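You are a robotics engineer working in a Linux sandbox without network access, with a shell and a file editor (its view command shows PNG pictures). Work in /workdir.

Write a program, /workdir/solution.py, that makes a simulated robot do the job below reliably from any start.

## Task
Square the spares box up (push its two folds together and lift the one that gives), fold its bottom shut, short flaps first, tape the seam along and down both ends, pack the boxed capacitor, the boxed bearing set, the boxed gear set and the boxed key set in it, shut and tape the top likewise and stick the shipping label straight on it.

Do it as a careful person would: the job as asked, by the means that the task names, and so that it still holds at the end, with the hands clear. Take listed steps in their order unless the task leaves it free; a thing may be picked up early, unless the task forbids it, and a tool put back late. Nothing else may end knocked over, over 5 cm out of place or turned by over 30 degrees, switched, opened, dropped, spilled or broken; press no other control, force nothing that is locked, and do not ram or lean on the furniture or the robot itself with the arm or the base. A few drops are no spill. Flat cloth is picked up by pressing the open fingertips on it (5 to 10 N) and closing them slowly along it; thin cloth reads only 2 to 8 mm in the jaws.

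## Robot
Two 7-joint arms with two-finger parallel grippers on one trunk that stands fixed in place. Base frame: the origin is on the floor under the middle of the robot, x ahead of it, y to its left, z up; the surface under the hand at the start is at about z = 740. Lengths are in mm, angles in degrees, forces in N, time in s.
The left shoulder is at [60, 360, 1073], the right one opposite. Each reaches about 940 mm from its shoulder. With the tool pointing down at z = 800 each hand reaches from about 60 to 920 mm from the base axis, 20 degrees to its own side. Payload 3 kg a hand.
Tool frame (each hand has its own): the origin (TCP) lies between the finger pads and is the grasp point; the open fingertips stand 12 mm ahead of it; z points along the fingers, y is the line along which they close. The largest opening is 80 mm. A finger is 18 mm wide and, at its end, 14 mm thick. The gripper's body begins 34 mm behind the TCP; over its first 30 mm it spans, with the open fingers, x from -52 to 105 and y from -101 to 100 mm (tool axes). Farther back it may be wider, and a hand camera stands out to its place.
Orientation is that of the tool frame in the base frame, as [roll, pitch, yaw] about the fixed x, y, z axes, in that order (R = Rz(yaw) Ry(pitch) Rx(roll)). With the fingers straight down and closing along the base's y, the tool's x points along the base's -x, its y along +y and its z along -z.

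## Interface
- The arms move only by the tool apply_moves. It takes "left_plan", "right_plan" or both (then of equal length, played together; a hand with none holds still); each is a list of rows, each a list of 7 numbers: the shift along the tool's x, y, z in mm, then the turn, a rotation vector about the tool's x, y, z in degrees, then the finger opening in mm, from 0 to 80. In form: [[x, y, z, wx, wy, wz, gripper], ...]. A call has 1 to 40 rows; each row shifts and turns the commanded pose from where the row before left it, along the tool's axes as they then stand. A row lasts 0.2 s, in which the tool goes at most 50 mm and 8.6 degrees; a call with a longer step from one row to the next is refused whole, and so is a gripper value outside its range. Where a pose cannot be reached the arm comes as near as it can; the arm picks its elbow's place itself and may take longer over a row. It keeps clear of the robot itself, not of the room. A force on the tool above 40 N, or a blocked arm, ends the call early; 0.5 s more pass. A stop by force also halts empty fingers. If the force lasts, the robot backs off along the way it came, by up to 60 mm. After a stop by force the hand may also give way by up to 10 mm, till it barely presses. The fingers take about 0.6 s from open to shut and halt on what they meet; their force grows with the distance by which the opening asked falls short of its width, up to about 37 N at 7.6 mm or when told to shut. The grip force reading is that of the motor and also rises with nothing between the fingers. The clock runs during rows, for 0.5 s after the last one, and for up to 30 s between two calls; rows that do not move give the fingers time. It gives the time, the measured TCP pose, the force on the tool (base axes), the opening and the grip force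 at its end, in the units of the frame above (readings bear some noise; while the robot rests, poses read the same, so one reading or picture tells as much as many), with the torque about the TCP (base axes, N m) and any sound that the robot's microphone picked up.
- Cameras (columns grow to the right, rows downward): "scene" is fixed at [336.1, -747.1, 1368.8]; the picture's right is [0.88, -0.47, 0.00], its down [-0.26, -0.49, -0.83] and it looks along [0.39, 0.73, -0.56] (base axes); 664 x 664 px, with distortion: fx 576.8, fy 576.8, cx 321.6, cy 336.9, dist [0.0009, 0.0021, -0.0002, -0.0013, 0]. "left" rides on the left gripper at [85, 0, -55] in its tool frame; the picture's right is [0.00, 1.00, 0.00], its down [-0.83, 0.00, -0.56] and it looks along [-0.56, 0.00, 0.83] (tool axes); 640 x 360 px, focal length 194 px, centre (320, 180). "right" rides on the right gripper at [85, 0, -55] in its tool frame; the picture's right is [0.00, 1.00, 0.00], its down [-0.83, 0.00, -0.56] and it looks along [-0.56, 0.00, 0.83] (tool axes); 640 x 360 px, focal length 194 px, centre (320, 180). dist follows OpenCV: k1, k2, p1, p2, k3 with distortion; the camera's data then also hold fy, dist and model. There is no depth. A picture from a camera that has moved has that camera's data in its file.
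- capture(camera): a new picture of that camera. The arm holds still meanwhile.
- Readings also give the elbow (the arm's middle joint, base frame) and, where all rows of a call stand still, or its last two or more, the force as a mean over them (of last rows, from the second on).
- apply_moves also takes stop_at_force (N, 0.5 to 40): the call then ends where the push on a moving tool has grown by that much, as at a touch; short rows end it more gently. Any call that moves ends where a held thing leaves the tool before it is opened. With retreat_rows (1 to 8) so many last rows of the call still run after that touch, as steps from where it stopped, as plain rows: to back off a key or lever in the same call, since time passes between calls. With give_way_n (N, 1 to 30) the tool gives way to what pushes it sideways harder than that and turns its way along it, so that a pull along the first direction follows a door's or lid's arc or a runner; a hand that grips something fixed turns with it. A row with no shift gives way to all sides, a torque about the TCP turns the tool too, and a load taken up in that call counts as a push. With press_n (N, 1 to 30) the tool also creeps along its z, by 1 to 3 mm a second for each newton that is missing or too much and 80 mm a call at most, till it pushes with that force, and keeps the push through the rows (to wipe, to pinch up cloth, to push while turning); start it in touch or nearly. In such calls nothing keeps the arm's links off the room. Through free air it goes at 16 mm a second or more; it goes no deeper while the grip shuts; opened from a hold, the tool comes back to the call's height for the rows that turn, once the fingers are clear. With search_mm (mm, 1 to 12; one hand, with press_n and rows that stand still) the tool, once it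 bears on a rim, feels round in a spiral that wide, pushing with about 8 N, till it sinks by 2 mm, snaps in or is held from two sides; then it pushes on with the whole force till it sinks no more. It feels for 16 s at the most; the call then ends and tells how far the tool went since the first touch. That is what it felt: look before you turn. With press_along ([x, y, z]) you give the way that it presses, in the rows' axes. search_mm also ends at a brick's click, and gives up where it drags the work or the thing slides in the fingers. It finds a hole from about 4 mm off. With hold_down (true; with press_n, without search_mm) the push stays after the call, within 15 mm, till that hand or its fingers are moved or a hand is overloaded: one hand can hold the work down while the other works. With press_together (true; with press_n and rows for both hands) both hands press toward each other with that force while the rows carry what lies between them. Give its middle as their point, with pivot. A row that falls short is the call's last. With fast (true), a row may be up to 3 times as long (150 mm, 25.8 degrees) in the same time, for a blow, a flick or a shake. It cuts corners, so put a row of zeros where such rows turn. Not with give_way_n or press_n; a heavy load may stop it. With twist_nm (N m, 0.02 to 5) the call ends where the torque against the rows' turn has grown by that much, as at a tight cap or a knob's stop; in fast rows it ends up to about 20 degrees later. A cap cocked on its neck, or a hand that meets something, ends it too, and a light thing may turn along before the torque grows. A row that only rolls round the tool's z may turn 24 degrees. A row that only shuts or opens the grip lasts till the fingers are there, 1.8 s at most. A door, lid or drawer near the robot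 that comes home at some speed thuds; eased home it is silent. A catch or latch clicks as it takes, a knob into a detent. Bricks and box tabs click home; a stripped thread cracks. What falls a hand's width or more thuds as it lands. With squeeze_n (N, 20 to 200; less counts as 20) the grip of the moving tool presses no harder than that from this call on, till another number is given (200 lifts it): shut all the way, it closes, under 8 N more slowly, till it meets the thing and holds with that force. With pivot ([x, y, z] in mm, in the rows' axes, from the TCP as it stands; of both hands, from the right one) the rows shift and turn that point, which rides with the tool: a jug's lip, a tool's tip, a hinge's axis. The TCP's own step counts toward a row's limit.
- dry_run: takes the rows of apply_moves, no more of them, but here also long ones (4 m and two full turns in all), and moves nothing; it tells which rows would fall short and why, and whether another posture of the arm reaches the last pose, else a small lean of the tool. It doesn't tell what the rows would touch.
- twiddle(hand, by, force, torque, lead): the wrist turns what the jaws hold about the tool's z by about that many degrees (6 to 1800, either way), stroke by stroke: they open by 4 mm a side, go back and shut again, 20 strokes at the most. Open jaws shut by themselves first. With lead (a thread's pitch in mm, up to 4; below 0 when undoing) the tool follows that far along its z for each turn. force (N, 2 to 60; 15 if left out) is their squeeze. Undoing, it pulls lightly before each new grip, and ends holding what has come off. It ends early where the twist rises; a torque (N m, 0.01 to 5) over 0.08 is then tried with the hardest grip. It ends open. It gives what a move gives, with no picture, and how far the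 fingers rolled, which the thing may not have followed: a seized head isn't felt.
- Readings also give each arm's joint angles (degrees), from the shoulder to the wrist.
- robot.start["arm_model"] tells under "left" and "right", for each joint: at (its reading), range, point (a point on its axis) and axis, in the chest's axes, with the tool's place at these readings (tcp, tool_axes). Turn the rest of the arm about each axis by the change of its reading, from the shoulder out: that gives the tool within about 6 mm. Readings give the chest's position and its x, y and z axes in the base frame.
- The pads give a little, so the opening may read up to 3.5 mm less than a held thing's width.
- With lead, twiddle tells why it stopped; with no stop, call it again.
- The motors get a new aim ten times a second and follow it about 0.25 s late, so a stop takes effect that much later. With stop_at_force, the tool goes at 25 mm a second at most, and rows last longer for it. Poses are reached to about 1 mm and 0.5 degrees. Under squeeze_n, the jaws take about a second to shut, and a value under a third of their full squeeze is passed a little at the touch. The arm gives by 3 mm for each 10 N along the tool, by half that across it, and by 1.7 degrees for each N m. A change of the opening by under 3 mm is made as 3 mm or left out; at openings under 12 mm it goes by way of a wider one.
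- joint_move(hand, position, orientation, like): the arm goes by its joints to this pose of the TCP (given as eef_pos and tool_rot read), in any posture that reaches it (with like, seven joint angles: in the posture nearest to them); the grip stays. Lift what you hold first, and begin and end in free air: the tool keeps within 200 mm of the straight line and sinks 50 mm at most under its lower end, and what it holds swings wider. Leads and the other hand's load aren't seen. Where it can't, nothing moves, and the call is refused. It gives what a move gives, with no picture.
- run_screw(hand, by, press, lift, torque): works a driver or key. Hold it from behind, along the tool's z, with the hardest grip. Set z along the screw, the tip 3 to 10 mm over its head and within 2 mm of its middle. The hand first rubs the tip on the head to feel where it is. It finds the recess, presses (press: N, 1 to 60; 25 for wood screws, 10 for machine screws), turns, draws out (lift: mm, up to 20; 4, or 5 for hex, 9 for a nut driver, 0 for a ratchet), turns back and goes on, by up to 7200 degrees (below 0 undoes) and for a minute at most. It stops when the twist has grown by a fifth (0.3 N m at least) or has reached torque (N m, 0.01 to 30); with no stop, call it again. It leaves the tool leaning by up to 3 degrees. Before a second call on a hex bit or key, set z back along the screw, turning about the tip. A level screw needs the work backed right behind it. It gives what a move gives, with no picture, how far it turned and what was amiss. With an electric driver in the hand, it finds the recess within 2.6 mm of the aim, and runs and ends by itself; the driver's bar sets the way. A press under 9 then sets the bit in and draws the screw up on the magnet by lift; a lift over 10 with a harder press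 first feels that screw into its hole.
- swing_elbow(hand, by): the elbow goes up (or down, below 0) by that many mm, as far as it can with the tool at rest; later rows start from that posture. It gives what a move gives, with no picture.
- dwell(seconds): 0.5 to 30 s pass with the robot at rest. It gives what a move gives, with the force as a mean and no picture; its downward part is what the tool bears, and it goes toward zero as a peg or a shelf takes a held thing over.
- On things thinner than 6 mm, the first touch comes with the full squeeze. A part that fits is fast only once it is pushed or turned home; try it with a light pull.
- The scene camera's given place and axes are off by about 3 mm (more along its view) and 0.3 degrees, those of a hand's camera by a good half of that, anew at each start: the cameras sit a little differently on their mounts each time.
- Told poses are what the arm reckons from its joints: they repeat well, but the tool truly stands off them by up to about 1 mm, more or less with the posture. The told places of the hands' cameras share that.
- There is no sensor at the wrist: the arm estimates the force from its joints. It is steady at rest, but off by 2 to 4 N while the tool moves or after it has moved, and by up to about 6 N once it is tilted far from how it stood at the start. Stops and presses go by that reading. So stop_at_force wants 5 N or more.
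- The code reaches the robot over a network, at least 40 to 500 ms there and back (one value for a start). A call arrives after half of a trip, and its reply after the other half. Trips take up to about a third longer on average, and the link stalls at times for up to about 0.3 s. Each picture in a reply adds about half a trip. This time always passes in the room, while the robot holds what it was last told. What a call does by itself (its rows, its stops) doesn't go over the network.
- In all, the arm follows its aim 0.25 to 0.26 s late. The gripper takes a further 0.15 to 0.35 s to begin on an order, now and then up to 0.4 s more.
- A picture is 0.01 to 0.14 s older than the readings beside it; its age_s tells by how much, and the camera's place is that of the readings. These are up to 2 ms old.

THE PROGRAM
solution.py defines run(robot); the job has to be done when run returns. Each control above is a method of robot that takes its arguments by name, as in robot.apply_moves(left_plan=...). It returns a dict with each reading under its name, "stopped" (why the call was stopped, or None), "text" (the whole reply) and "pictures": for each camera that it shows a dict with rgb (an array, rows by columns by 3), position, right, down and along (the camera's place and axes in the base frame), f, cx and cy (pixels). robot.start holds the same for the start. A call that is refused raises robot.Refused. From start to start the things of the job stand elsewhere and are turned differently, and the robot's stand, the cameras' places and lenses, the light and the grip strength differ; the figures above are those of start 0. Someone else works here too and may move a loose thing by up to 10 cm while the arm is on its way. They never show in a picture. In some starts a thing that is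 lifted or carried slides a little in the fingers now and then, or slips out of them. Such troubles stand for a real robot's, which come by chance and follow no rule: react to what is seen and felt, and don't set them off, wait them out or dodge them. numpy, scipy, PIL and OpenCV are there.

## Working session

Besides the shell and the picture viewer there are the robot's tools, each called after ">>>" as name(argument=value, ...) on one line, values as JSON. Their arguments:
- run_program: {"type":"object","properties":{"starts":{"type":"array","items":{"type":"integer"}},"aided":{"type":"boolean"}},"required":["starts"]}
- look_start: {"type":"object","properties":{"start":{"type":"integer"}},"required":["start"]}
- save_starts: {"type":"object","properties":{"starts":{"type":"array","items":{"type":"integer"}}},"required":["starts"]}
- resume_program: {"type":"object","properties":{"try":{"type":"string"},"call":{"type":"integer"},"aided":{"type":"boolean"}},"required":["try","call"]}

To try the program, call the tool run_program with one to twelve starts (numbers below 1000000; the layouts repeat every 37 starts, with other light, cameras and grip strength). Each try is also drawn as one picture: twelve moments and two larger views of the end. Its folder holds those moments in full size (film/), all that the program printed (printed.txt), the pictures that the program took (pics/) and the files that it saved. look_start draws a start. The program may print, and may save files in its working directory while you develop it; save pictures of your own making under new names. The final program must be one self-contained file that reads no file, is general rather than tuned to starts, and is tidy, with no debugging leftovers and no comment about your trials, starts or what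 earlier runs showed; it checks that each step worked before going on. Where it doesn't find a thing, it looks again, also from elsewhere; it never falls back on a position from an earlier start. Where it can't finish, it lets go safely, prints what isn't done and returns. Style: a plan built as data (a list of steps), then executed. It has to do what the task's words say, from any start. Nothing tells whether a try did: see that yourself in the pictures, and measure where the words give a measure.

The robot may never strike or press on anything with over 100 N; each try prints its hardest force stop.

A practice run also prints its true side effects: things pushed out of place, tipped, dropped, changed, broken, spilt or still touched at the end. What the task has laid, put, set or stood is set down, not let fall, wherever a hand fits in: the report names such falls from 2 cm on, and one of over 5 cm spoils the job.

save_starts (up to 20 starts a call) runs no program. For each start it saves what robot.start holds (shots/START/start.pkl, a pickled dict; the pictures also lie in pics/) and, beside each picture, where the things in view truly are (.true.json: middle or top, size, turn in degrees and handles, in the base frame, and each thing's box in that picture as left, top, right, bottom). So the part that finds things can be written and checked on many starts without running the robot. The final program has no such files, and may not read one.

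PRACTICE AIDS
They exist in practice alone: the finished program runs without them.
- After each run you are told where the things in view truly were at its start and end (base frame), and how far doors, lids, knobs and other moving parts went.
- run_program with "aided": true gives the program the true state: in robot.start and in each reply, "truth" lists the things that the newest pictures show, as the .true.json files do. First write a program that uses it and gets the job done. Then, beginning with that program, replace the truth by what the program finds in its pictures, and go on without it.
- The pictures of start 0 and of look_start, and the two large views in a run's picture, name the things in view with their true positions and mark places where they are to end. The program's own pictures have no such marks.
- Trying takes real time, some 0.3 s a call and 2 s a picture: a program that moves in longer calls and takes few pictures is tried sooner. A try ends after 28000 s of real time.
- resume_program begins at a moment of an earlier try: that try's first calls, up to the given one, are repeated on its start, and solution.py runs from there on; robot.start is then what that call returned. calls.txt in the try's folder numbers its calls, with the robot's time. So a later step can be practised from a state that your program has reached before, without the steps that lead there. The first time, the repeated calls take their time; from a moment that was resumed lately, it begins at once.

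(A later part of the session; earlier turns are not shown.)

```bash
cd /workdir && ls && wc -l src/*.py && cat dev/build.sh && cat src/10_head.py src/40_arms.py
```

```text
dev
pics
runs
shots
solution.py
src
start0
v
  203 src/10_head.py
  108 src/20_shapes.py
  219 src/30_vision.py
  262 src/40_arms.py
  279 src/50_scene.py
  237 src/60_box.py
   67 src/70_flaps.py
  260 src/75_tape.py
  105 src/80_pack.py
   92 src/85_label.py
   84 src/90_plan.py
 1916 total
#!/bin/bash
# build.sh final | build.sh dev [stop=99] [tries=3] [resume_run resume_step] [extra.py]
cd /workdir; cat src/*.py > solution.py
if [ "$1" != final ]; then
  cat dev/harness.py >> solution.py
  R=None; [ -n "$4" ] && [ "$4" != - ] && R="('$4',$5)" && python3 -c "
import pickle,glob; d=(glob.glob('/workdir/runs/$4')+glob.glob('/workdir/runs/$4_*'))[0]; print('resume',d.split('/')[-1],'call',pickle.load(open(d+'/state_$5.pkl','rb'))['n'])"
  echo "DEV_STOP=${2:-99}; DEV_TRIES=${3:-3}; DEV_RESUME=$R" >> solution.py
  [ -n "$6" ] && cat $6 >> solution.py
fi
python3 -c "import ast;ast.parse(open('solution.py').read())"; python3 -m pyflakes solution.py 2>/dev/null | head
"""Set up a folding box, pack four boxed parts in it, tape it shut and label it.

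The job is the list PLAN at the end of this file. Every step looks before it acts, checks its
result and is tried again if the check fails. Lengths are in mm, angles in degrees.
"""
from contextlib import suppress
from dataclasses import astuple, dataclass, replace
from functools import partial
from itertools import product

import cv2
import numpy as np
from scipy.ndimage import map_coordinates
from scipy.optimize import least_squares
from scipy.spatial.transform import Rotation

X, Y, Z = np.eye(3)
HANDS = ("left", "right")
SIDE = {"left": 1, "right": -1}
TABLE = 740.0
TIP = 12.0                      # the fingertips stand this far ahead of the TCP
CLEAR = 320.0                   # at this height above the table a hand passes over everything
NEAR, FAR = 230.0, 690.0        # a wrist works with ease between these distances from its shoulder
SHOULDER = {hand: np.array([60.0, 360.0 * SIDE[hand], 1073.0]) for hand in HANDS}
PARK = {"left": np.array([470.0, 340.0, 1100.0]), "right": np.array([470.0, -440.0, 1100.0])}
LOOKOUTS = ((470, -50), (600, -130), (600, 100), (400, 0))

# The hand as balls: their middles in the tool frame, and their radii.
HAND = np.array([(0, -42, 0, 12), (0, 42, 0, 12), (0, -82, -54, 22), (0, 82, -54, 22), (0, -82, -88, 22), (0, 82, -88, 22),
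                 (88, 0, -62, 19), (-37, 0, -60, 18), (0, 0, -140, 46), (0, 0, -200, 50)])
FOREARM = 55.0
CAMERA_ELEVATION = 33.0         # seen from the TCP, the hand's camera stands this far above the tool's x

# The box: half sizes to the inner faces, and heights above the middle of its walls.
HALF_LONG, HALF_WIDE, CARD = 110.0, 75.0, 3.5
LONG_HINGE, SHORT_HINGE, FLAP = 50.5, 47.0, 77.0
LID = 52.5                      # outer face of shut flaps
REACH_OF_FLAPS = LONG_HINGE + FLAP
HALF_FLAT = HALF_LONG + HALF_WIDE

# The tape gun, lying on its side: along it from its middle, and to its left.
GUN_GRIP, GUN_ROLLER, GUN_HUB = (-30.0, -18.0), (142.0, -52.0), (36.0, 9.0)
GUN_HANDLE_WIDTH, GUN_HANDLE_HEIGHT, GUN_MID, ROLLER = 22.0, 28.0, 30.0, 12.5

LABEL_LONG, LABEL_WIDE, LABEL_HEIGHT = 114.0, 76.0, 75.0
LABEL_ACROSS = -32.0            # the label goes on the front flap, as the leaflet shows
BOARD_SIZE = (200.0, 220.0, 12.0)
PACKING_YAW = -30.0

# Colours as log(red / green) and log(blue / green), with the grey of the hand at zero.
COLOUR = {
    "grey": (0.0, 0.0), "table": (-0.13, -0.02), "card": (0.17, -0.27), "tape": (0.42, -0.78),
    "red": (0.9, -0.1), "blue": (-0.42, 0.45), "green": (-0.54, -0.42), "orange": (0.62, -0.74),
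    "slate": (-0.08, 0.14),
}


@dataclass(frozen=True)
class Part:
    """A boxed part, and the quarter of the box's floor that it goes to."""
    name: str
    colour: str
    size: tuple
    along: int
    across: int


PARTS = (
    Part("capacitor", "blue", (62, 42, 30), 1, 1),
    Part("bearing set", "green", (52, 40, 28), 1, -1),
    Part("gear set", "orange", (66, 48, 34), -1, 1),
    Part("key set", "red", (58, 36, 26), -1, -1),
)


class Trouble(Exception):
    """A step did not go as it should."""


class Refusal(Trouble):
    """The robot would not make a move."""


class Loss(Trouble):
    """The jaws have lost touch with what was between them."""


# ---------------------------------------------------------------------------- geometry

def sin(degrees):
    return np.sin(np.radians(degrees))


def cos(degrees):
    return np.cos(np.radians(degrees))


def unit(vector):
    return vector / np.linalg.norm(vector, axis=-1, keepdims=True)


def wrap(degrees, period=360.0):
    return (degrees + period / 2) % period - period / 2


def ramp(value, low, high):
    return np.clip((value - low) / (high - low), 0.0, 1.0)


def best(findings):
    """Of some tuples that end in a quality, the one with the highest."""
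    return max(findings, key=lambda finding: finding[-1])


def turn(axis, degrees):
    return Rotation.from_rotvec(unit(axis) * degrees, degrees=True).as_matrix()


def steps(start, end, size):
    """Even values from start to end, at most size apart."""
    return np.linspace(start, end, int(abs(end - start) / size) + 2)


def tool(fingers, camera):
    """Tool axes with the fingers along one direction and the camera toward the other."""
    z = unit(fingers)
    x = unit(camera - z * (camera @ z))
    return np.column_stack([x, np.cross(z, x), z])


def leaning(toward, degrees):
    """Direction of the fingers of an upright hand whose wrist leans toward one side."""
    return -Z * cos(degrees) - toward * sin(degrees)


def tips_at(point, fingers, camera, opening=None):
    """The waypoint that puts the fingertips at a point."""
    axes = tool(fingers, camera)
    return point - TIP * axes[:, 2], axes, opening


def shifted(waypoint, by=0.0, opening=None):
    return waypoint[0] + by, waypoint[1], opening


def backed(waypoint, by, opening=None):
    """A waypoint, drawn back along the fingers."""
    return shifted(waypoint, -by * waypoint[1][:, 2], opening)


def raised(waypoint, height):
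    """A waypoint, lifted to a height above the table if it is lower."""
    return shifted(waypoint, Z * max(0.0, TABLE + height - waypoint[0][2]), waypoint[2])


def parked(hand):
    return PARK[hand], tool(-Z, SIDE[hand] * Y), None


@dataclass(frozen=True)
class Frame:
    """A place on the table with a heading; u points along it and v to its left."""
    x: float
    y: float
    yaw: float

    @property
    def u(self):
        return np.array([cos(self.yaw), sin(self.yaw), 0.0])

    @property
    def v(self):
        return np.cross(Z, self.u)

    def at(self, along=0.0, across=0.0, up=0.0):
        return np.array([self.x, self.y, TABLE + up]) + self.u * along + self.v * across

    def place(self, points):
        return self.at() + np.asarray(points, float) @ np.array([self.u, self.v, Z])

    def local(self, points):
        return (points - self.at()) @ np.array([self.u, self.v, Z]).T

    def moved(self, along=0.0, across=0.0, by=0.0):
        x, y, _ = self.at(along, across)
        return Frame(x, y, self.yaw + by)

    def facing(self, yaw, period=180.0):
        """The same place, with the equivalent heading that is nearest to yaw."""
        return replace(self, yaw=yaw + wrap(self.yaw - yaw, period))

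    def toward(self, other, share):
        a, b = np.array([self.x, self.y, self.yaw]), np.array([other.x, other.y, other.yaw])
        return Frame(*(a + (b - a) * share))

    def holds(self, points, length, width):
        """Whether points lie over an oblong about this place."""
        return bool(np.all(np.abs(self.local(points)[..., :2]) < (length / 2, width / 2)))

    def distance(self, other):
        return np.hypot(self.x - other.x, self.y - other.y)


# ---------------------------------------------------------------------------- moving
# A waypoint is (TCP position, tool axes, finger opening or None to keep it).

def angle_between(axes, other):
    return np.degrees(Rotation.from_matrix(axes.T @ other).magnitude())


def pieces(start, goal, step, spin):
    """Into how many pieces the way between two waypoints falls, at most step mm and spin degrees each."""
    return int(max(np.linalg.norm(goal[0] - start[0]) / step, angle_between(start[1], goal[1]) / spin) - 1e-6) + 1


def span(hand, position, fingers):
    """How far the wrist is from the shoulder, for a place of the TCP and a direction of the fingers."""
    offset = position - SHOULDER[hand]
    ahead = offset @ fingers
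    return np.hypot(np.linalg.norm(offset - ahead * fingers) - 88, ahead - 207)


def reachable(hand, waypoint):
    """A waypoint, shifted toward the shoulder or away from it into easy reach."""
    position, axes, opening = waypoint
    outward = unit((position - 207 * axes[:, 2] - SHOULDER[hand]) * (1, 1, 0))
    for _ in range(3):
        length = span(hand, position, axes[:, 2])
        position = position + outward * (np.clip(length, NEAR, FAR) - length)
    return position, axes, opening


class ArmModel:
    """Kinematics of one arm, to choose postures that leave room in every joint."""

    EASY, LEEWAY = np.array([10, 10, 5, 120, 0, 65, -45]), np.array([80, 60, 60, 80, 120, 100, 200])
    USUAL = [(10, 10, 5, 120, 0, 65, roll) for roll in (20, -70, -160, 100)]
    UNUSUAL = [(10 - out, 30, out, 120, wrist, 30, roll)
               for out, wrist, roll in product((-40, 0, 40), (-120, 0, 120), (-150, -40, 70))]

    def __init__(self, start, hand):
        model, chest = start["arm_model"][hand], np.array(start["chest position"])
        self.zero, (self.low, self.high) = np.array(model["at"]), np.array(model["range"]).T
        self.points, self.axes = model["point"] + chest, unit(np.array(model["axis"]))
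        self.tcp, self.tool = model["tcp"] + chest, np.array(model["tool_axes"]).T

    def forward(self, joints):
        """Tool position and axes, their Jacobian, and the places of the joints."""
        turns = Rotation.from_rotvec(self.axes * (joints - self.zero)[:, None], degrees=True).as_matrix()
        rotation, shift, points, axes = np.eye(3), np.zeros(3), [], []
        for point, axis, own in zip(self.points, self.axes, turns):
            points.append(rotation @ point + shift)
            axes.append(rotation @ axis)
            shift, rotation = shift + rotation @ (point - own @ point), rotation @ own
        tcp = rotation @ self.tcp + shift
        return tcp, rotation @ self.tool, np.hstack([np.cross(axes, tcp - points) / 300, axes]).T, points

    def solve(self, waypoint, joints, easing=20):
        """Joint angles for a waypoint near the given ones, and by how much they miss it.

        For some rounds, the joints also ease away from their ends.
        """
        for count in range(easing + 10):
            tcp, axes, jacobian, _ = self.forward(joints)
            miss = np.r_[(waypoint[0] - tcp) / 300, Rotation.from_matrix(waypoint[1] @ axes.T).as_rotvec()]
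            inverse = jacobian.T @ np.linalg.inv(jacobian @ jacobian.T + 1e-4 * np.eye(6))
            relief = -0.1 * ((2 * joints - self.low - self.high) / (self.high - self.low)) ** 7 * (count < easing)
            change = inverse @ miss + relief - inverse @ jacobian @ relief
            size = np.abs(change).max()
            joints = np.clip(joints + np.degrees(change) * min(1, 0.3 / (size + 1e-9)), self.low, self.high)
            if size < 2e-3:
                break
        return joints, 300 * np.linalg.norm(miss)

    def follow(self, joints, path):
        """Go through a path with the least motion of the joints, as the robot does.

        Returns the last joint angles, and how much the arm had to strain and how awkward it was on average.
        """
        places = list(path[:1])
        for start, goal in zip(path, path[1:]):
            twist = Rotation.from_matrix(start[1].T @ goal[1]).as_rotvec()
            places += [(start[0] + (goal[0] - start[0]) * share, start[1] @ Rotation.from_rotvec(twist * share).as_matrix())
                       for share in np.linspace(0, 1, pieces(start, goal, 45, 8) + 1)[1:]]
        strain, awkwardness = 0.0, 0.0
        for place in places:
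            before, (joints, miss) = joints, self.solve(place, joints, 1)
            room = min((joints - self.low).min(), (self.high - joints).min(), joints[3] - 30)
            from_trunk = np.linalg.norm(np.linspace(*self.forward(joints)[3][3:5], 5)[:, :2], axis=1).min()
            excesses = 10 * (miss - 1), (12 - room) / 2, (np.abs(joints - before).max() - 20) / 4, (190 - from_trunk) / 5
            strain = max(strain, np.maximum(excesses, 0).sum())
            awkwardness += np.sum(((joints - self.EASY) / self.LEEWAY) ** 2) / len(places)
            if strain > 500:
                break
        return joints, strain, awkwardness

    def effort(self, joints, way, work):
        """How hard it is to go along a way from some joint angles, and then through the waypoints of the work."""
        joints, strain, _ = self.follow(joints, way)
        return strain if strain > 500 else strain + sum(self.follow(joints, work)[1:])

    def posture(self, way, work, enough=3.0):
        """The joint angles with which to begin a way, so that it and the work take least effort; and that effort."""
        found = []
        for seeds in (self.USUAL, self.UNUSUAL):
            for seed in seeds:
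                joints, miss = self.solve(way[0], np.array(seed, float))
                if all(np.abs(joints - other).max() > 15 for other, _ in found):
                    found.append((joints, self.effort(joints, way, work) if miss < 2 else 1000 + miss))
            if any(effort < enough for _, effort in found):
                break
        return min(found, key=lambda option: option[1])


class Arms:
    """Both arms: their readings, their cameras and moves through waypoints."""

    def __init__(self, robot):
        self.robot, self.reply = robot, robot.start
        self.models = {hand: ArmModel(robot.start, hand) for hand in HANDS}
        self.grey = {hand: hand_grey(robot.start["pictures"][hand]) for hand in HANDS}
        self.aim = {hand: (*self.pose(hand), 80.0) for hand in HANDS}
        self.headroom = CLEAR

    def pose(self, hand):
        axes = Rotation.from_euler("xyz", self.reply[f"{hand}_tool_rot"], degrees=True).as_matrix()
        return np.array(self.reply[f"{hand}_eef_pos"], float), axes

    def force(self, hand):
        return np.array(self.reply[f"{hand}_ft_force"], float)

    def width(self, hand):
        return self.reply[f"{hand}_width"]

    def joints(self, hand):
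        return np.array(self.reply[f"{hand}_joint angles"], float)

    def heard(self, sound):
        return sound in str(self.reply.get("heard"))

    def look(self, hand):
        return View(self.robot.capture(camera=hand)["pictures"][hand], self.grey[hand], self.width(hand))

    def wait(self, seconds):
        self.reply = self.robot.dwell(seconds=seconds)

    def rows(self, paths, step, spin):
        """Rows that take the hands through paths of equal length, and the last waypoints."""
        now, rows = {hand: self.aim[hand] for hand in paths}, {hand: [] for hand in paths}
        for goals in zip(*paths.values()):
            count = max(pieces(now[hand], goal, step, spin) for hand, goal in zip(paths, goals))
            for hand, goal in zip(paths, goals):
                position, axes, opening = now[hand]
                opening = opening if goal[2] is None else float(goal[2])
                twist = Rotation.from_matrix(axes.T @ goal[1]).as_rotvec(degrees=True) / count
                for _ in range(count):
                    rows[hand].append([*(axes.T @ (goal[0] - position) / count).tolist(), *twist.tolist(), opening])
                    axes = axes @ Rotation.from_rotvec(twist, degrees=True).as_matrix()
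                now[hand] = (goal[0], goal[1], opening)
        return rows, now

    def move(self, paths, step=45, spin=8, rest=0, **options):
        """Follow paths with at most step mm and spin degrees a row, then rest for some rows.

        With stop_at_force it tells whether something was touched; any other stop is trouble.
        """
        rows, ends = self.rows(paths, step, spin)
        for hand in rows:
            rows[hand] += [[0.0] * 6 + [ends[hand][2]]] * rest
        for first in range(0, len(rows[hand]), 40):
            plans = {f"{hand}_plan": rows[hand][first:first + 40] for hand in rows}
            try:
                self.reply = self.robot.apply_moves(**plans, **options)
                stop, refusal = self.reply["stopped"], "out of reach" if "out of reach" in self.reply["text"] else None
            except self.robot.Refused as error:
                stop, refusal = None, error
            if stop or refusal:
                self.aim.update({hand: (*self.pose(hand), rows[hand][first][6]) for hand in paths})
                if stop and "force" in stop and "stop_at_force" in options:
                    return True
                kind = Refusal if not stop else Loss if "left the tool" in stop else Trouble
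                raise kind(f"the {' and the '.join(paths)} hand stopped ({stop or refusal})")
        self.aim.update(ends)
        return False

    def go(self, hand, *waypoints, **options):
        return self.move({hand: waypoints}, **options)

    def both(self, path, **options):
        """Move each hand through the waypoints that a function gives for it."""
        return self.move({hand: path(hand) for hand in HANDS}, **options)

    def grip(self, hands, opening, **options):
        self.move({hand: [shifted(self.aim[hand], opening=opening)] for hand in hands}, rest=2, **options)

    def over(self, hand, waypoint):
        return reachable(hand, raised(waypoint, self.headroom))

    def is_low(self, hand):
        return self.aim[hand][0][2] < TABLE + self.headroom - 3

    def rise(self, hands):
        paths = {hand: [self.over(hand, self.aim[hand])] for hand in hands if self.is_low(hand)}
        if paths:
            self.move(paths)

    def swing(self, hand, waypoint, like):
        position, axes, _ = waypoint
        try:
            self.reply = self.robot.joint_move(
                hand=hand, position=position.tolist(), like=like.tolist(),
                orientation=Rotation.from_matrix(axes).as_euler("xyz", degrees=True).tolist())
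        except self.robot.Refused as refusal:
            raise Refusal(f"the {hand} arm cannot swing round ({refusal})") from None
        arrived = not self.reply["stopped"]
        self.aim[hand] = (*((position, axes) if arrived else self.pose(hand)), self.aim[hand][2])
        if not arrived:
            raise Trouble(f"the {hand} arm stopped ({self.reply['stopped']})")

    def cross(self, goals):
        self.move({hand: [self.over(hand, self.aim[hand]), self.over(hand, goal), goal] for hand, goal in goals.items()})
        self.aim.update({hand: (self.pose(hand)[0], *self.aim[hand][1:]) for hand in goals})

    def travel(self, goals, ahead=lambda hand: []):
        """Take hands up, over everything on the table and down to their goals.

        An arm swings into another posture on the way if that suits the goal and the waypoints ahead of it better.
        Where the robot refuses the way, the hands go one by one by way of their parking places.
        """
        def plan(hand, via):
            return via, *self.models[hand].posture([via, self.over(hand, goals[hand]), goals[hand]], [goals[hand], *ahead(hand)])

        try:
            for hand, goal in goals.items():
                aim, about = self.aim[hand], angle_between(self.aim[hand][1], goal[1]) > 120
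                direct = np.inf if about else self.models[hand].effort(
                    self.joints(hand), [aim, self.over(hand, aim), self.over(hand, goal), goal], [goal, *ahead(hand)])
                if direct > 2:
                    via, joints, effort = plan(hand, self.over(hand, shifted(goal, SIDE[hand] * 70 * Y)))
                    if effort + 1 < direct:
                        self.rise(goals)
                        self.swing(hand, via, joints)
            self.cross(goals)
        except Refusal:
            for hand in goals:
                with suppress(Refusal):
                    self.go(hand, self.over(hand, self.aim[hand]), self.over(hand, (PARK[hand], *self.aim[hand][1:])))
            for hand, goal in goals.items():
                with suppress(Refusal):
                    self.swing(hand, *plan(hand, self.over(hand, (PARK[hand], *goal[1:])))[:2])
                self.cross({hand: goal})

    def travel_both(self, goal, **ahead):
        self.travel({hand: goal(hand) for hand in HANDS}, **ahead)

    def park(self, *hands):
        self.travel({hand: parked(hand) for hand in hands})

    def peer(self, goals, **ahead):
        """Pictures from some hands at their goals, or from as near to these as they come."""
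        with suppress(Refusal):
            self.travel({hand: reachable(hand, goal) for hand, goal in goals.items()}, **ahead)
        return [self.look(hand) for hand in goals]
```

```bash
cd /workdir && cat src/75_tape.py
```

```text
# ---------------------------------------------------------------------------- taping

def gun_grip(gun, lift=0.0, ahead=0.0, opening=None):
    return gun.at(GUN_GRIP[0] + ahead, GUN_GRIP[1], GUN_MID - 2 + lift), tool(-Z, -gun.u), opening


def resting_place(bench, gun):
    """Where the gun goes after use: where it lay, or just beside that if the hand needs the room for the label."""
    feeder = bench.places[FEEDER.name]
    along, across, _ = feeder.local(gun.at(*GUN_HUB))
    shift = np.clip(across + 95, 0, bench.gun_leeway) * (along > -280)
    bench.gun_leeway -= shift
    return Frame(*(gun.at() - shift * feeder.v)[:2], gun.yaw)


def take_gun(bench):
    """Grip the handle right behind the roll, where the gun's weight twists it least."""
    gun = bench.see(GUN, "right", lambda gun: [gun_grip(gun, 130, 20, 80), gun_grip(gun)])
    bench.gun_home = bench.gun_home or resting_place(bench, gun)
    bench.arms.go("right", gun_grip(gun, 55, -8, 56), step=25)
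    bench.take("right", GUN.name, [gun_grip(gun, 0, -8), gun_grip(gun, 0, 1)],
               Load(GUN_HANDLE_WIDTH, gun_grip(bench.gun_home)), 200)


def handle_pixels(arms):
    """How wide the held gun's handle looks; it grows as the handle rises toward the camera."""
    red = arms.look("right").red()[170] > 0.5
    return max(1, sum(np.minimum.accumulate(half).sum() for half in (red[320:], red[319::-1])))


def match_gun(views, near):
    """Place, tumble and quality of the gun that fits some views best, near a point."""
    starts = [Frame(*near[:2], yaw) for yaw in (0, 90, 180, 270)]
    evidence = [(view, view.red()) for view in views]
    place, quality = best(fit(evidence, GUN_RED, start, (130, 130), 45, 9) for start in starts)
    if quality > 0.55:
        return refine(evidence, lambda: GUN_RED, place)[0].moved(*GUN_HUB), ON_ITS_SIDE, quality
    evidence, found = [(view, view.gun()) for view in views], []
    tumbles = [Tumble(roll, pitch, 3) for roll, pitch in product((0, 90, 180, -90), (-10, 15, 45))]
    guesses = [(tumble, *fit(evidence, tumble.shape, start.moved(60), (110, 110), 45, 14))
               for tumble, start in product(tumbles, starts)]
    for tumble, place, _ in sorted(guesses, key=lambda guess: -guess[-1])[:6]:
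        place, angles, quality = refine(evidence, lambda *angles: Tumble(*angles).shape, place, astuple(tumble), 7)
        tumble = Tumble(*angles)
        found.append((place, tumble, quality * fit(evidence, tumble.shape, place, (0, 0), 0, 2)[1]))
    return best(found)


def find_fallen_gun(bench):
    """Search the table for the gun's red, and look at that from two sides."""
    def reds(view):
        return [blob for blob in blobs(view, view.red(), 50, 900)
                if -30 < blob[0] - bench.edge < 700 and -680 < blob[1] < 200 and not bench.box.holds(blob, 200, 130)]

    for x, y in LOOKOUTS:
        for blob in reds(bench.views_from(x, y, 410)["right"])[:1]:
            views = bench.views_of(Frame(*blob[:2], 0), 350)
            place, tumble, quality = match_gun(views, (reds(views[1]) + [blob])[0])
            if quality > 0.25:
                bench.arms.park("left")
                return place, tumble
    raise Trouble("the tape gun is not to be seen")


def drag_gun(bench, place, tumble):
    """Press the fallen gun's roll with shut fingers and draw it away from the box."""
    arms, away = bench.arms, unit(place.at() - bench.box.at())
    top = tumble.place(np.vstack(GUN_ROLL))
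    press = tips_at(place.place(top[top[:, 2] > top[:, 2].max() - 4].mean(axis=0)), leaning(away, 15), away, 0)
    arms.travel({"right": shifted(press, 40 * Z, 0)})
    arms.go("right", shifted(press, -20 * Z), step=4, stop_at_force=10)
    way = unit(away + unit(bench.gun_home.at() - place.at()))
    arms.go("right", shifted(arms.aim["right"], -2 * Z), shifted(arms.aim["right"], 100 * way - 2 * Z), step=8)
    arms.go("right", shifted(arms.aim["right"], 40 * Z), step=15)


def right_gun(bench, place, tumble):
    """Take the fallen gun by its handle and set it down at its place, a quarter turn nearer to its proper side."""
    nose, left, _ = (turn(Z, place.yaw) @ tumble.axes).T
    handle = place.place(tumble.place((-62 if left[2] > 0.5 else -42, GUN_GRIP[1], GUN_MID)))
    inward, options = unit((SHOULDER["right"] - handle) * (1, 1, 0)), []
    for lean in (0, 15, 30):
        fingers = leaning(inward, lean)
        options.append(((handle, tool(fingers - nose * (fingers @ nose), -nose), None), lean / 3))
    grip, clearance = bench.easiest("right", options)
    if clearance < -5:
        return drag_gun(bench, place, tumble)
    quarter = round(np.degrees(np.arctan2(-grip[1][:, 2] @ left, -grip[1][:, 2] @ np.cross(nose, left))) / 90) % 4
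    tilt, height = ((0, GUN_MID), (-38, 52), (78, 94), (38, 80))[quarter]
    home = bench.gun_home
    lay = home.at(-45, GUN_GRIP[1], height), turn(home.u, tilt) @ tool(-Z, -home.u), None
    bench.arms.travel({"right": backed(grip, 70, 64)})
    bench.take("right", GUN.name, [grip], Load((GUN_HANDLE_WIDTH, GUN_HANDLE_HEIGHT)[quarter % 2], lay), 200)
    bench.arms.go("right", reachable("right", shifted(grip, 120 * Z)), step=15)
    bench.carry_back("right")


def return_gun(bench):
    """If the gun has left the hand on its way, fetch it and lay it on its side again."""
    for _ in range(5):
        if not bench.gun_home:
            return
        place, tumble = find_fallen_gun(bench)
        gun = place.moved(-GUN_HUB[0], -GUN_HUB[1]).facing(bench.gun_home.yaw, 360)
        if tumble == ON_ITS_SIDE and gun.distance(bench.gun_home) < 30 and abs(gun.yaw - bench.gun_home.yaw) < 15:
            bench.places[GUN.name], bench.gun_home = gun, None
        else:
            right_gun(bench, place, tumble)
    if bench.gun_home:
        raise Trouble("the tape gun does not come to lie on its side")


def is_gun_back(bench):
    return bench.gun_home is None


class Strip:
    """One strip of tape: up the far end, along the seam and down the near end of the box.

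    The right hand leads the gun's roller a little into the card, and the arm's give makes the pressure.
    The left hand holds the long flaps shut.
    """

    END, TOP = HALF_LONG + CARD + ROLLER, LONG_HINGE + CARD + ROLLER
    STEEP, SHALLOW, FLAT = 100, 36, 20
    LEVER = np.array([GUN_GRIP[0] - GUN_ROLLER[0], GUN_ROLLER[1] - GUN_GRIP[1], 0.0])

    def __init__(self, bench):
        self.arms, self.box, self.mid = bench.arms, bench.box.facing(0), bench.mid
        self.aside = self.box.at(60, -300, CLEAR), tool(self.box.v, -self.box.u), None
        self.lead, self.droop = np.zeros(3), 0.0
        self.unloaded, self.started = None, False

    def roller(self, along, up, pitch):
        axes = tool(self.box.v, Z * sin(pitch) - self.box.u * cos(pitch))
        return self.box.at(along, 0, self.mid + up) + self.lead - axes @ self.LEVER, axes @ turn(Y, -self.droop), None

    def roll(self, *places, **options):
        self.arms.go("right", *[self.roller(*place) for place in places], **options)

    def hover(self, *places):
        """Move free of the card, and note what the arm feels there."""
        self.roll(*places, step=6, rest=2)
        self.unloaded = self.arms.force("right")

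    def lay(self, places, normal, push, give):
        """Roll through places, leading the roller so deep that it pushes with a force (give is in mm per N).

        Where the handle begins to prise the jaws apart, the roller pushes as hard as the grip allows.
        """
        arms, felt = self.arms, 0.0
        for place in places:
            for _ in range(2 if felt > push / 2 else 7):
                width = arms.width("right")
                self.roll(place, step=6, rest=3)
                self.started |= arms.heard("rip")
                felt, prised = (arms.force("right") - self.unloaded) @ normal, arms.width("right") > width + 0.25
                self.lead -= normal * np.clip((push - felt) * give, -4, 4)
                if prised or felt > 0.78 * push:
                    break
            if (felt < 1.5 and not prised) or abs(self.lead @ normal) > 28:
                raise Trouble("the roller does not bear on the box")

    def astride(self, up, across=0.0, opening=None):
        return tips_at(self.box.at(-60, across, self.mid + LID + up), leaning(-self.box.u, 10), -self.box.u, opening)

    def beside(self, up, along=20.0, across=57.0):
        return tips_at(self.box.at(along, across, self.mid + LID + up), leaning(self.box.v, 33), self.box.v, 70)

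    def shut_flaps(self):
        self.arms.travel({"left": self.astride(110, opening=78), "right": parked("right")})
        self.arms.go("left", self.astride(28), step=15)
        self.arms.go("left", self.astride(14, opening=60), step=5)
        self.arms.go("left", self.astride(-3), step=3)

    def bring_gun(self):
        """Take the gun to the far end, and make up for what its nose has sunk in the jaws by then."""
        arms = self.arms
        level = handle_pixels(arms)
        arms.go("right", shifted(arms.aim["right"], 150 * Z), step=15)
        arms.go("right", self.aside, self.roller(150, 105, self.STEEP - 8), spin=6, step=30)
        self.droop = CAMERA_ELEVATION * (1 - level / handle_pixels(arms))
        if abs(self.droop) > 24:
            raise Trouble("the tape gun has turned in the hand")
        self.roll((150, 105, self.STEEP - 8), (143, 25, self.STEEP), spin=6, step=30)

    def far_end(self):
        self.hover((self.END + 10, 9, self.STEEP))
        self.lay([(self.END, up, self.STEEP) for up in steps(9, 46, 13)], self.box.u, 5.3, 1.0)
        self.hover((self.END + 4, 56, self.STEEP), (self.END + 4, self.TOP + 7, self.STEEP),
                   (HALF_LONG + 3, self.TOP + 7, self.STEEP))
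        if not self.started:
            raise Trouble("the tape does not take")

    def seam(self):
        def places(*alongs):
            return [(along, self.TOP, np.interp(along, [-95, 60], [self.SHALLOW, self.STEEP])) for along in alongs]

        self.lay(places(HALF_LONG + 3, 90, 65), Z, 8, 0.35)
        self.arms.go("left", self.astride(30), self.astride(40, 120), self.beside(40, 0, 100), self.beside(15), step=25)
        self.arms.go("left", self.beside(-3), step=4, rest=2)
        self.lead = Z * self.lead[2]
        self.lay(places(*steps(45, -106, 20)), Z, 7, 0.4)

    def near_end(self):
        self.roll((-106, self.TOP + 8, self.SHALLOW), (-self.END - 12, self.TOP + 8, self.SHALLOW), step=6)
        self.lead += 4 * Z
        self.hover((-self.END - 12, self.TOP, self.FLAT), (-self.END - 12, 45, self.FLAT))
        self.lay([(-self.END, up, self.FLAT) for up in steps(45, 13, 12)], -self.box.u, 5.3, 1.0)

    def cut(self):
        """Draw the gun away and tip it, so that the tape parts on its blade."""
        self.roll((-self.END - 12, 13, self.FLAT), step=5)
        self.lead *= 0
        self.roll((-150, 25, 45), (-155, 70, 48), step=20)

    def withdraw(self):
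        arms = self.arms
        position, axes, _ = arms.aim["right"]
        low = self.mid + 140 - self.box.local(position + axes @ self.LEVER)[2]
        arms.go("right", shifted(arms.aim["right"], max(0, low) * Z), step=25)
        arms.go("left", shifted(arms.aim["left"], 45 * Z), self.beside(120, 0, 200), step=30)
        arms.go("right", self.aside, spin=6, step=35)


def tape_seam(bench):
    if bench.gun_home:
        return_gun(bench)
        bench.see_box()
    settle_box(bench)
    strip = Strip(bench)
    strip.shut_flaps()
    take_gun(bench)
    try:
        for stage in (strip.bring_gun, strip.far_end, strip.seam, strip.near_end, strip.cut):
            stage()
    finally:
        strip.withdraw()
    bench.put_back("right")
    bench.places[GUN.name], bench.gun_home = bench.gun_home, None


def is_taped(bench):
    """Tape shows on both sides of the seam, all along it and well down both ends."""
    arms, lid = bench.arms, bench.mid + LID
    bench.see_box(short=(90,), right=(55, 90), left=(55, 90))
    box = bench.box.facing(0)
    for hand, other in (HANDS, HANDS[::-1]):
        end = -SIDE[hand] * (HALF_LONG + CARD)
        arms.park(other)
        view, = arms.peer({hand: (box.at(1.3 * end, SIDE[hand] * 15, lid + 115), tool(-Z, end * box.u), 80)})
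        line = [(along, lid) for along in steps(0, 0.95 * end, 10)] + [(end, lid - down) for down in steps(10, 40, 5)]
        warmth = view.read(view.warmth, box.place([
            [(along, across, up) for across in (-10, 10, -48, 48)] for along, up in line]))
        if not np.nanmin(warmth[:, :2].mean(axis=1)) > np.nanmedian(warmth[:, 2:]) + 0.22:
            return False
    arms.park(hand)
    return True
```

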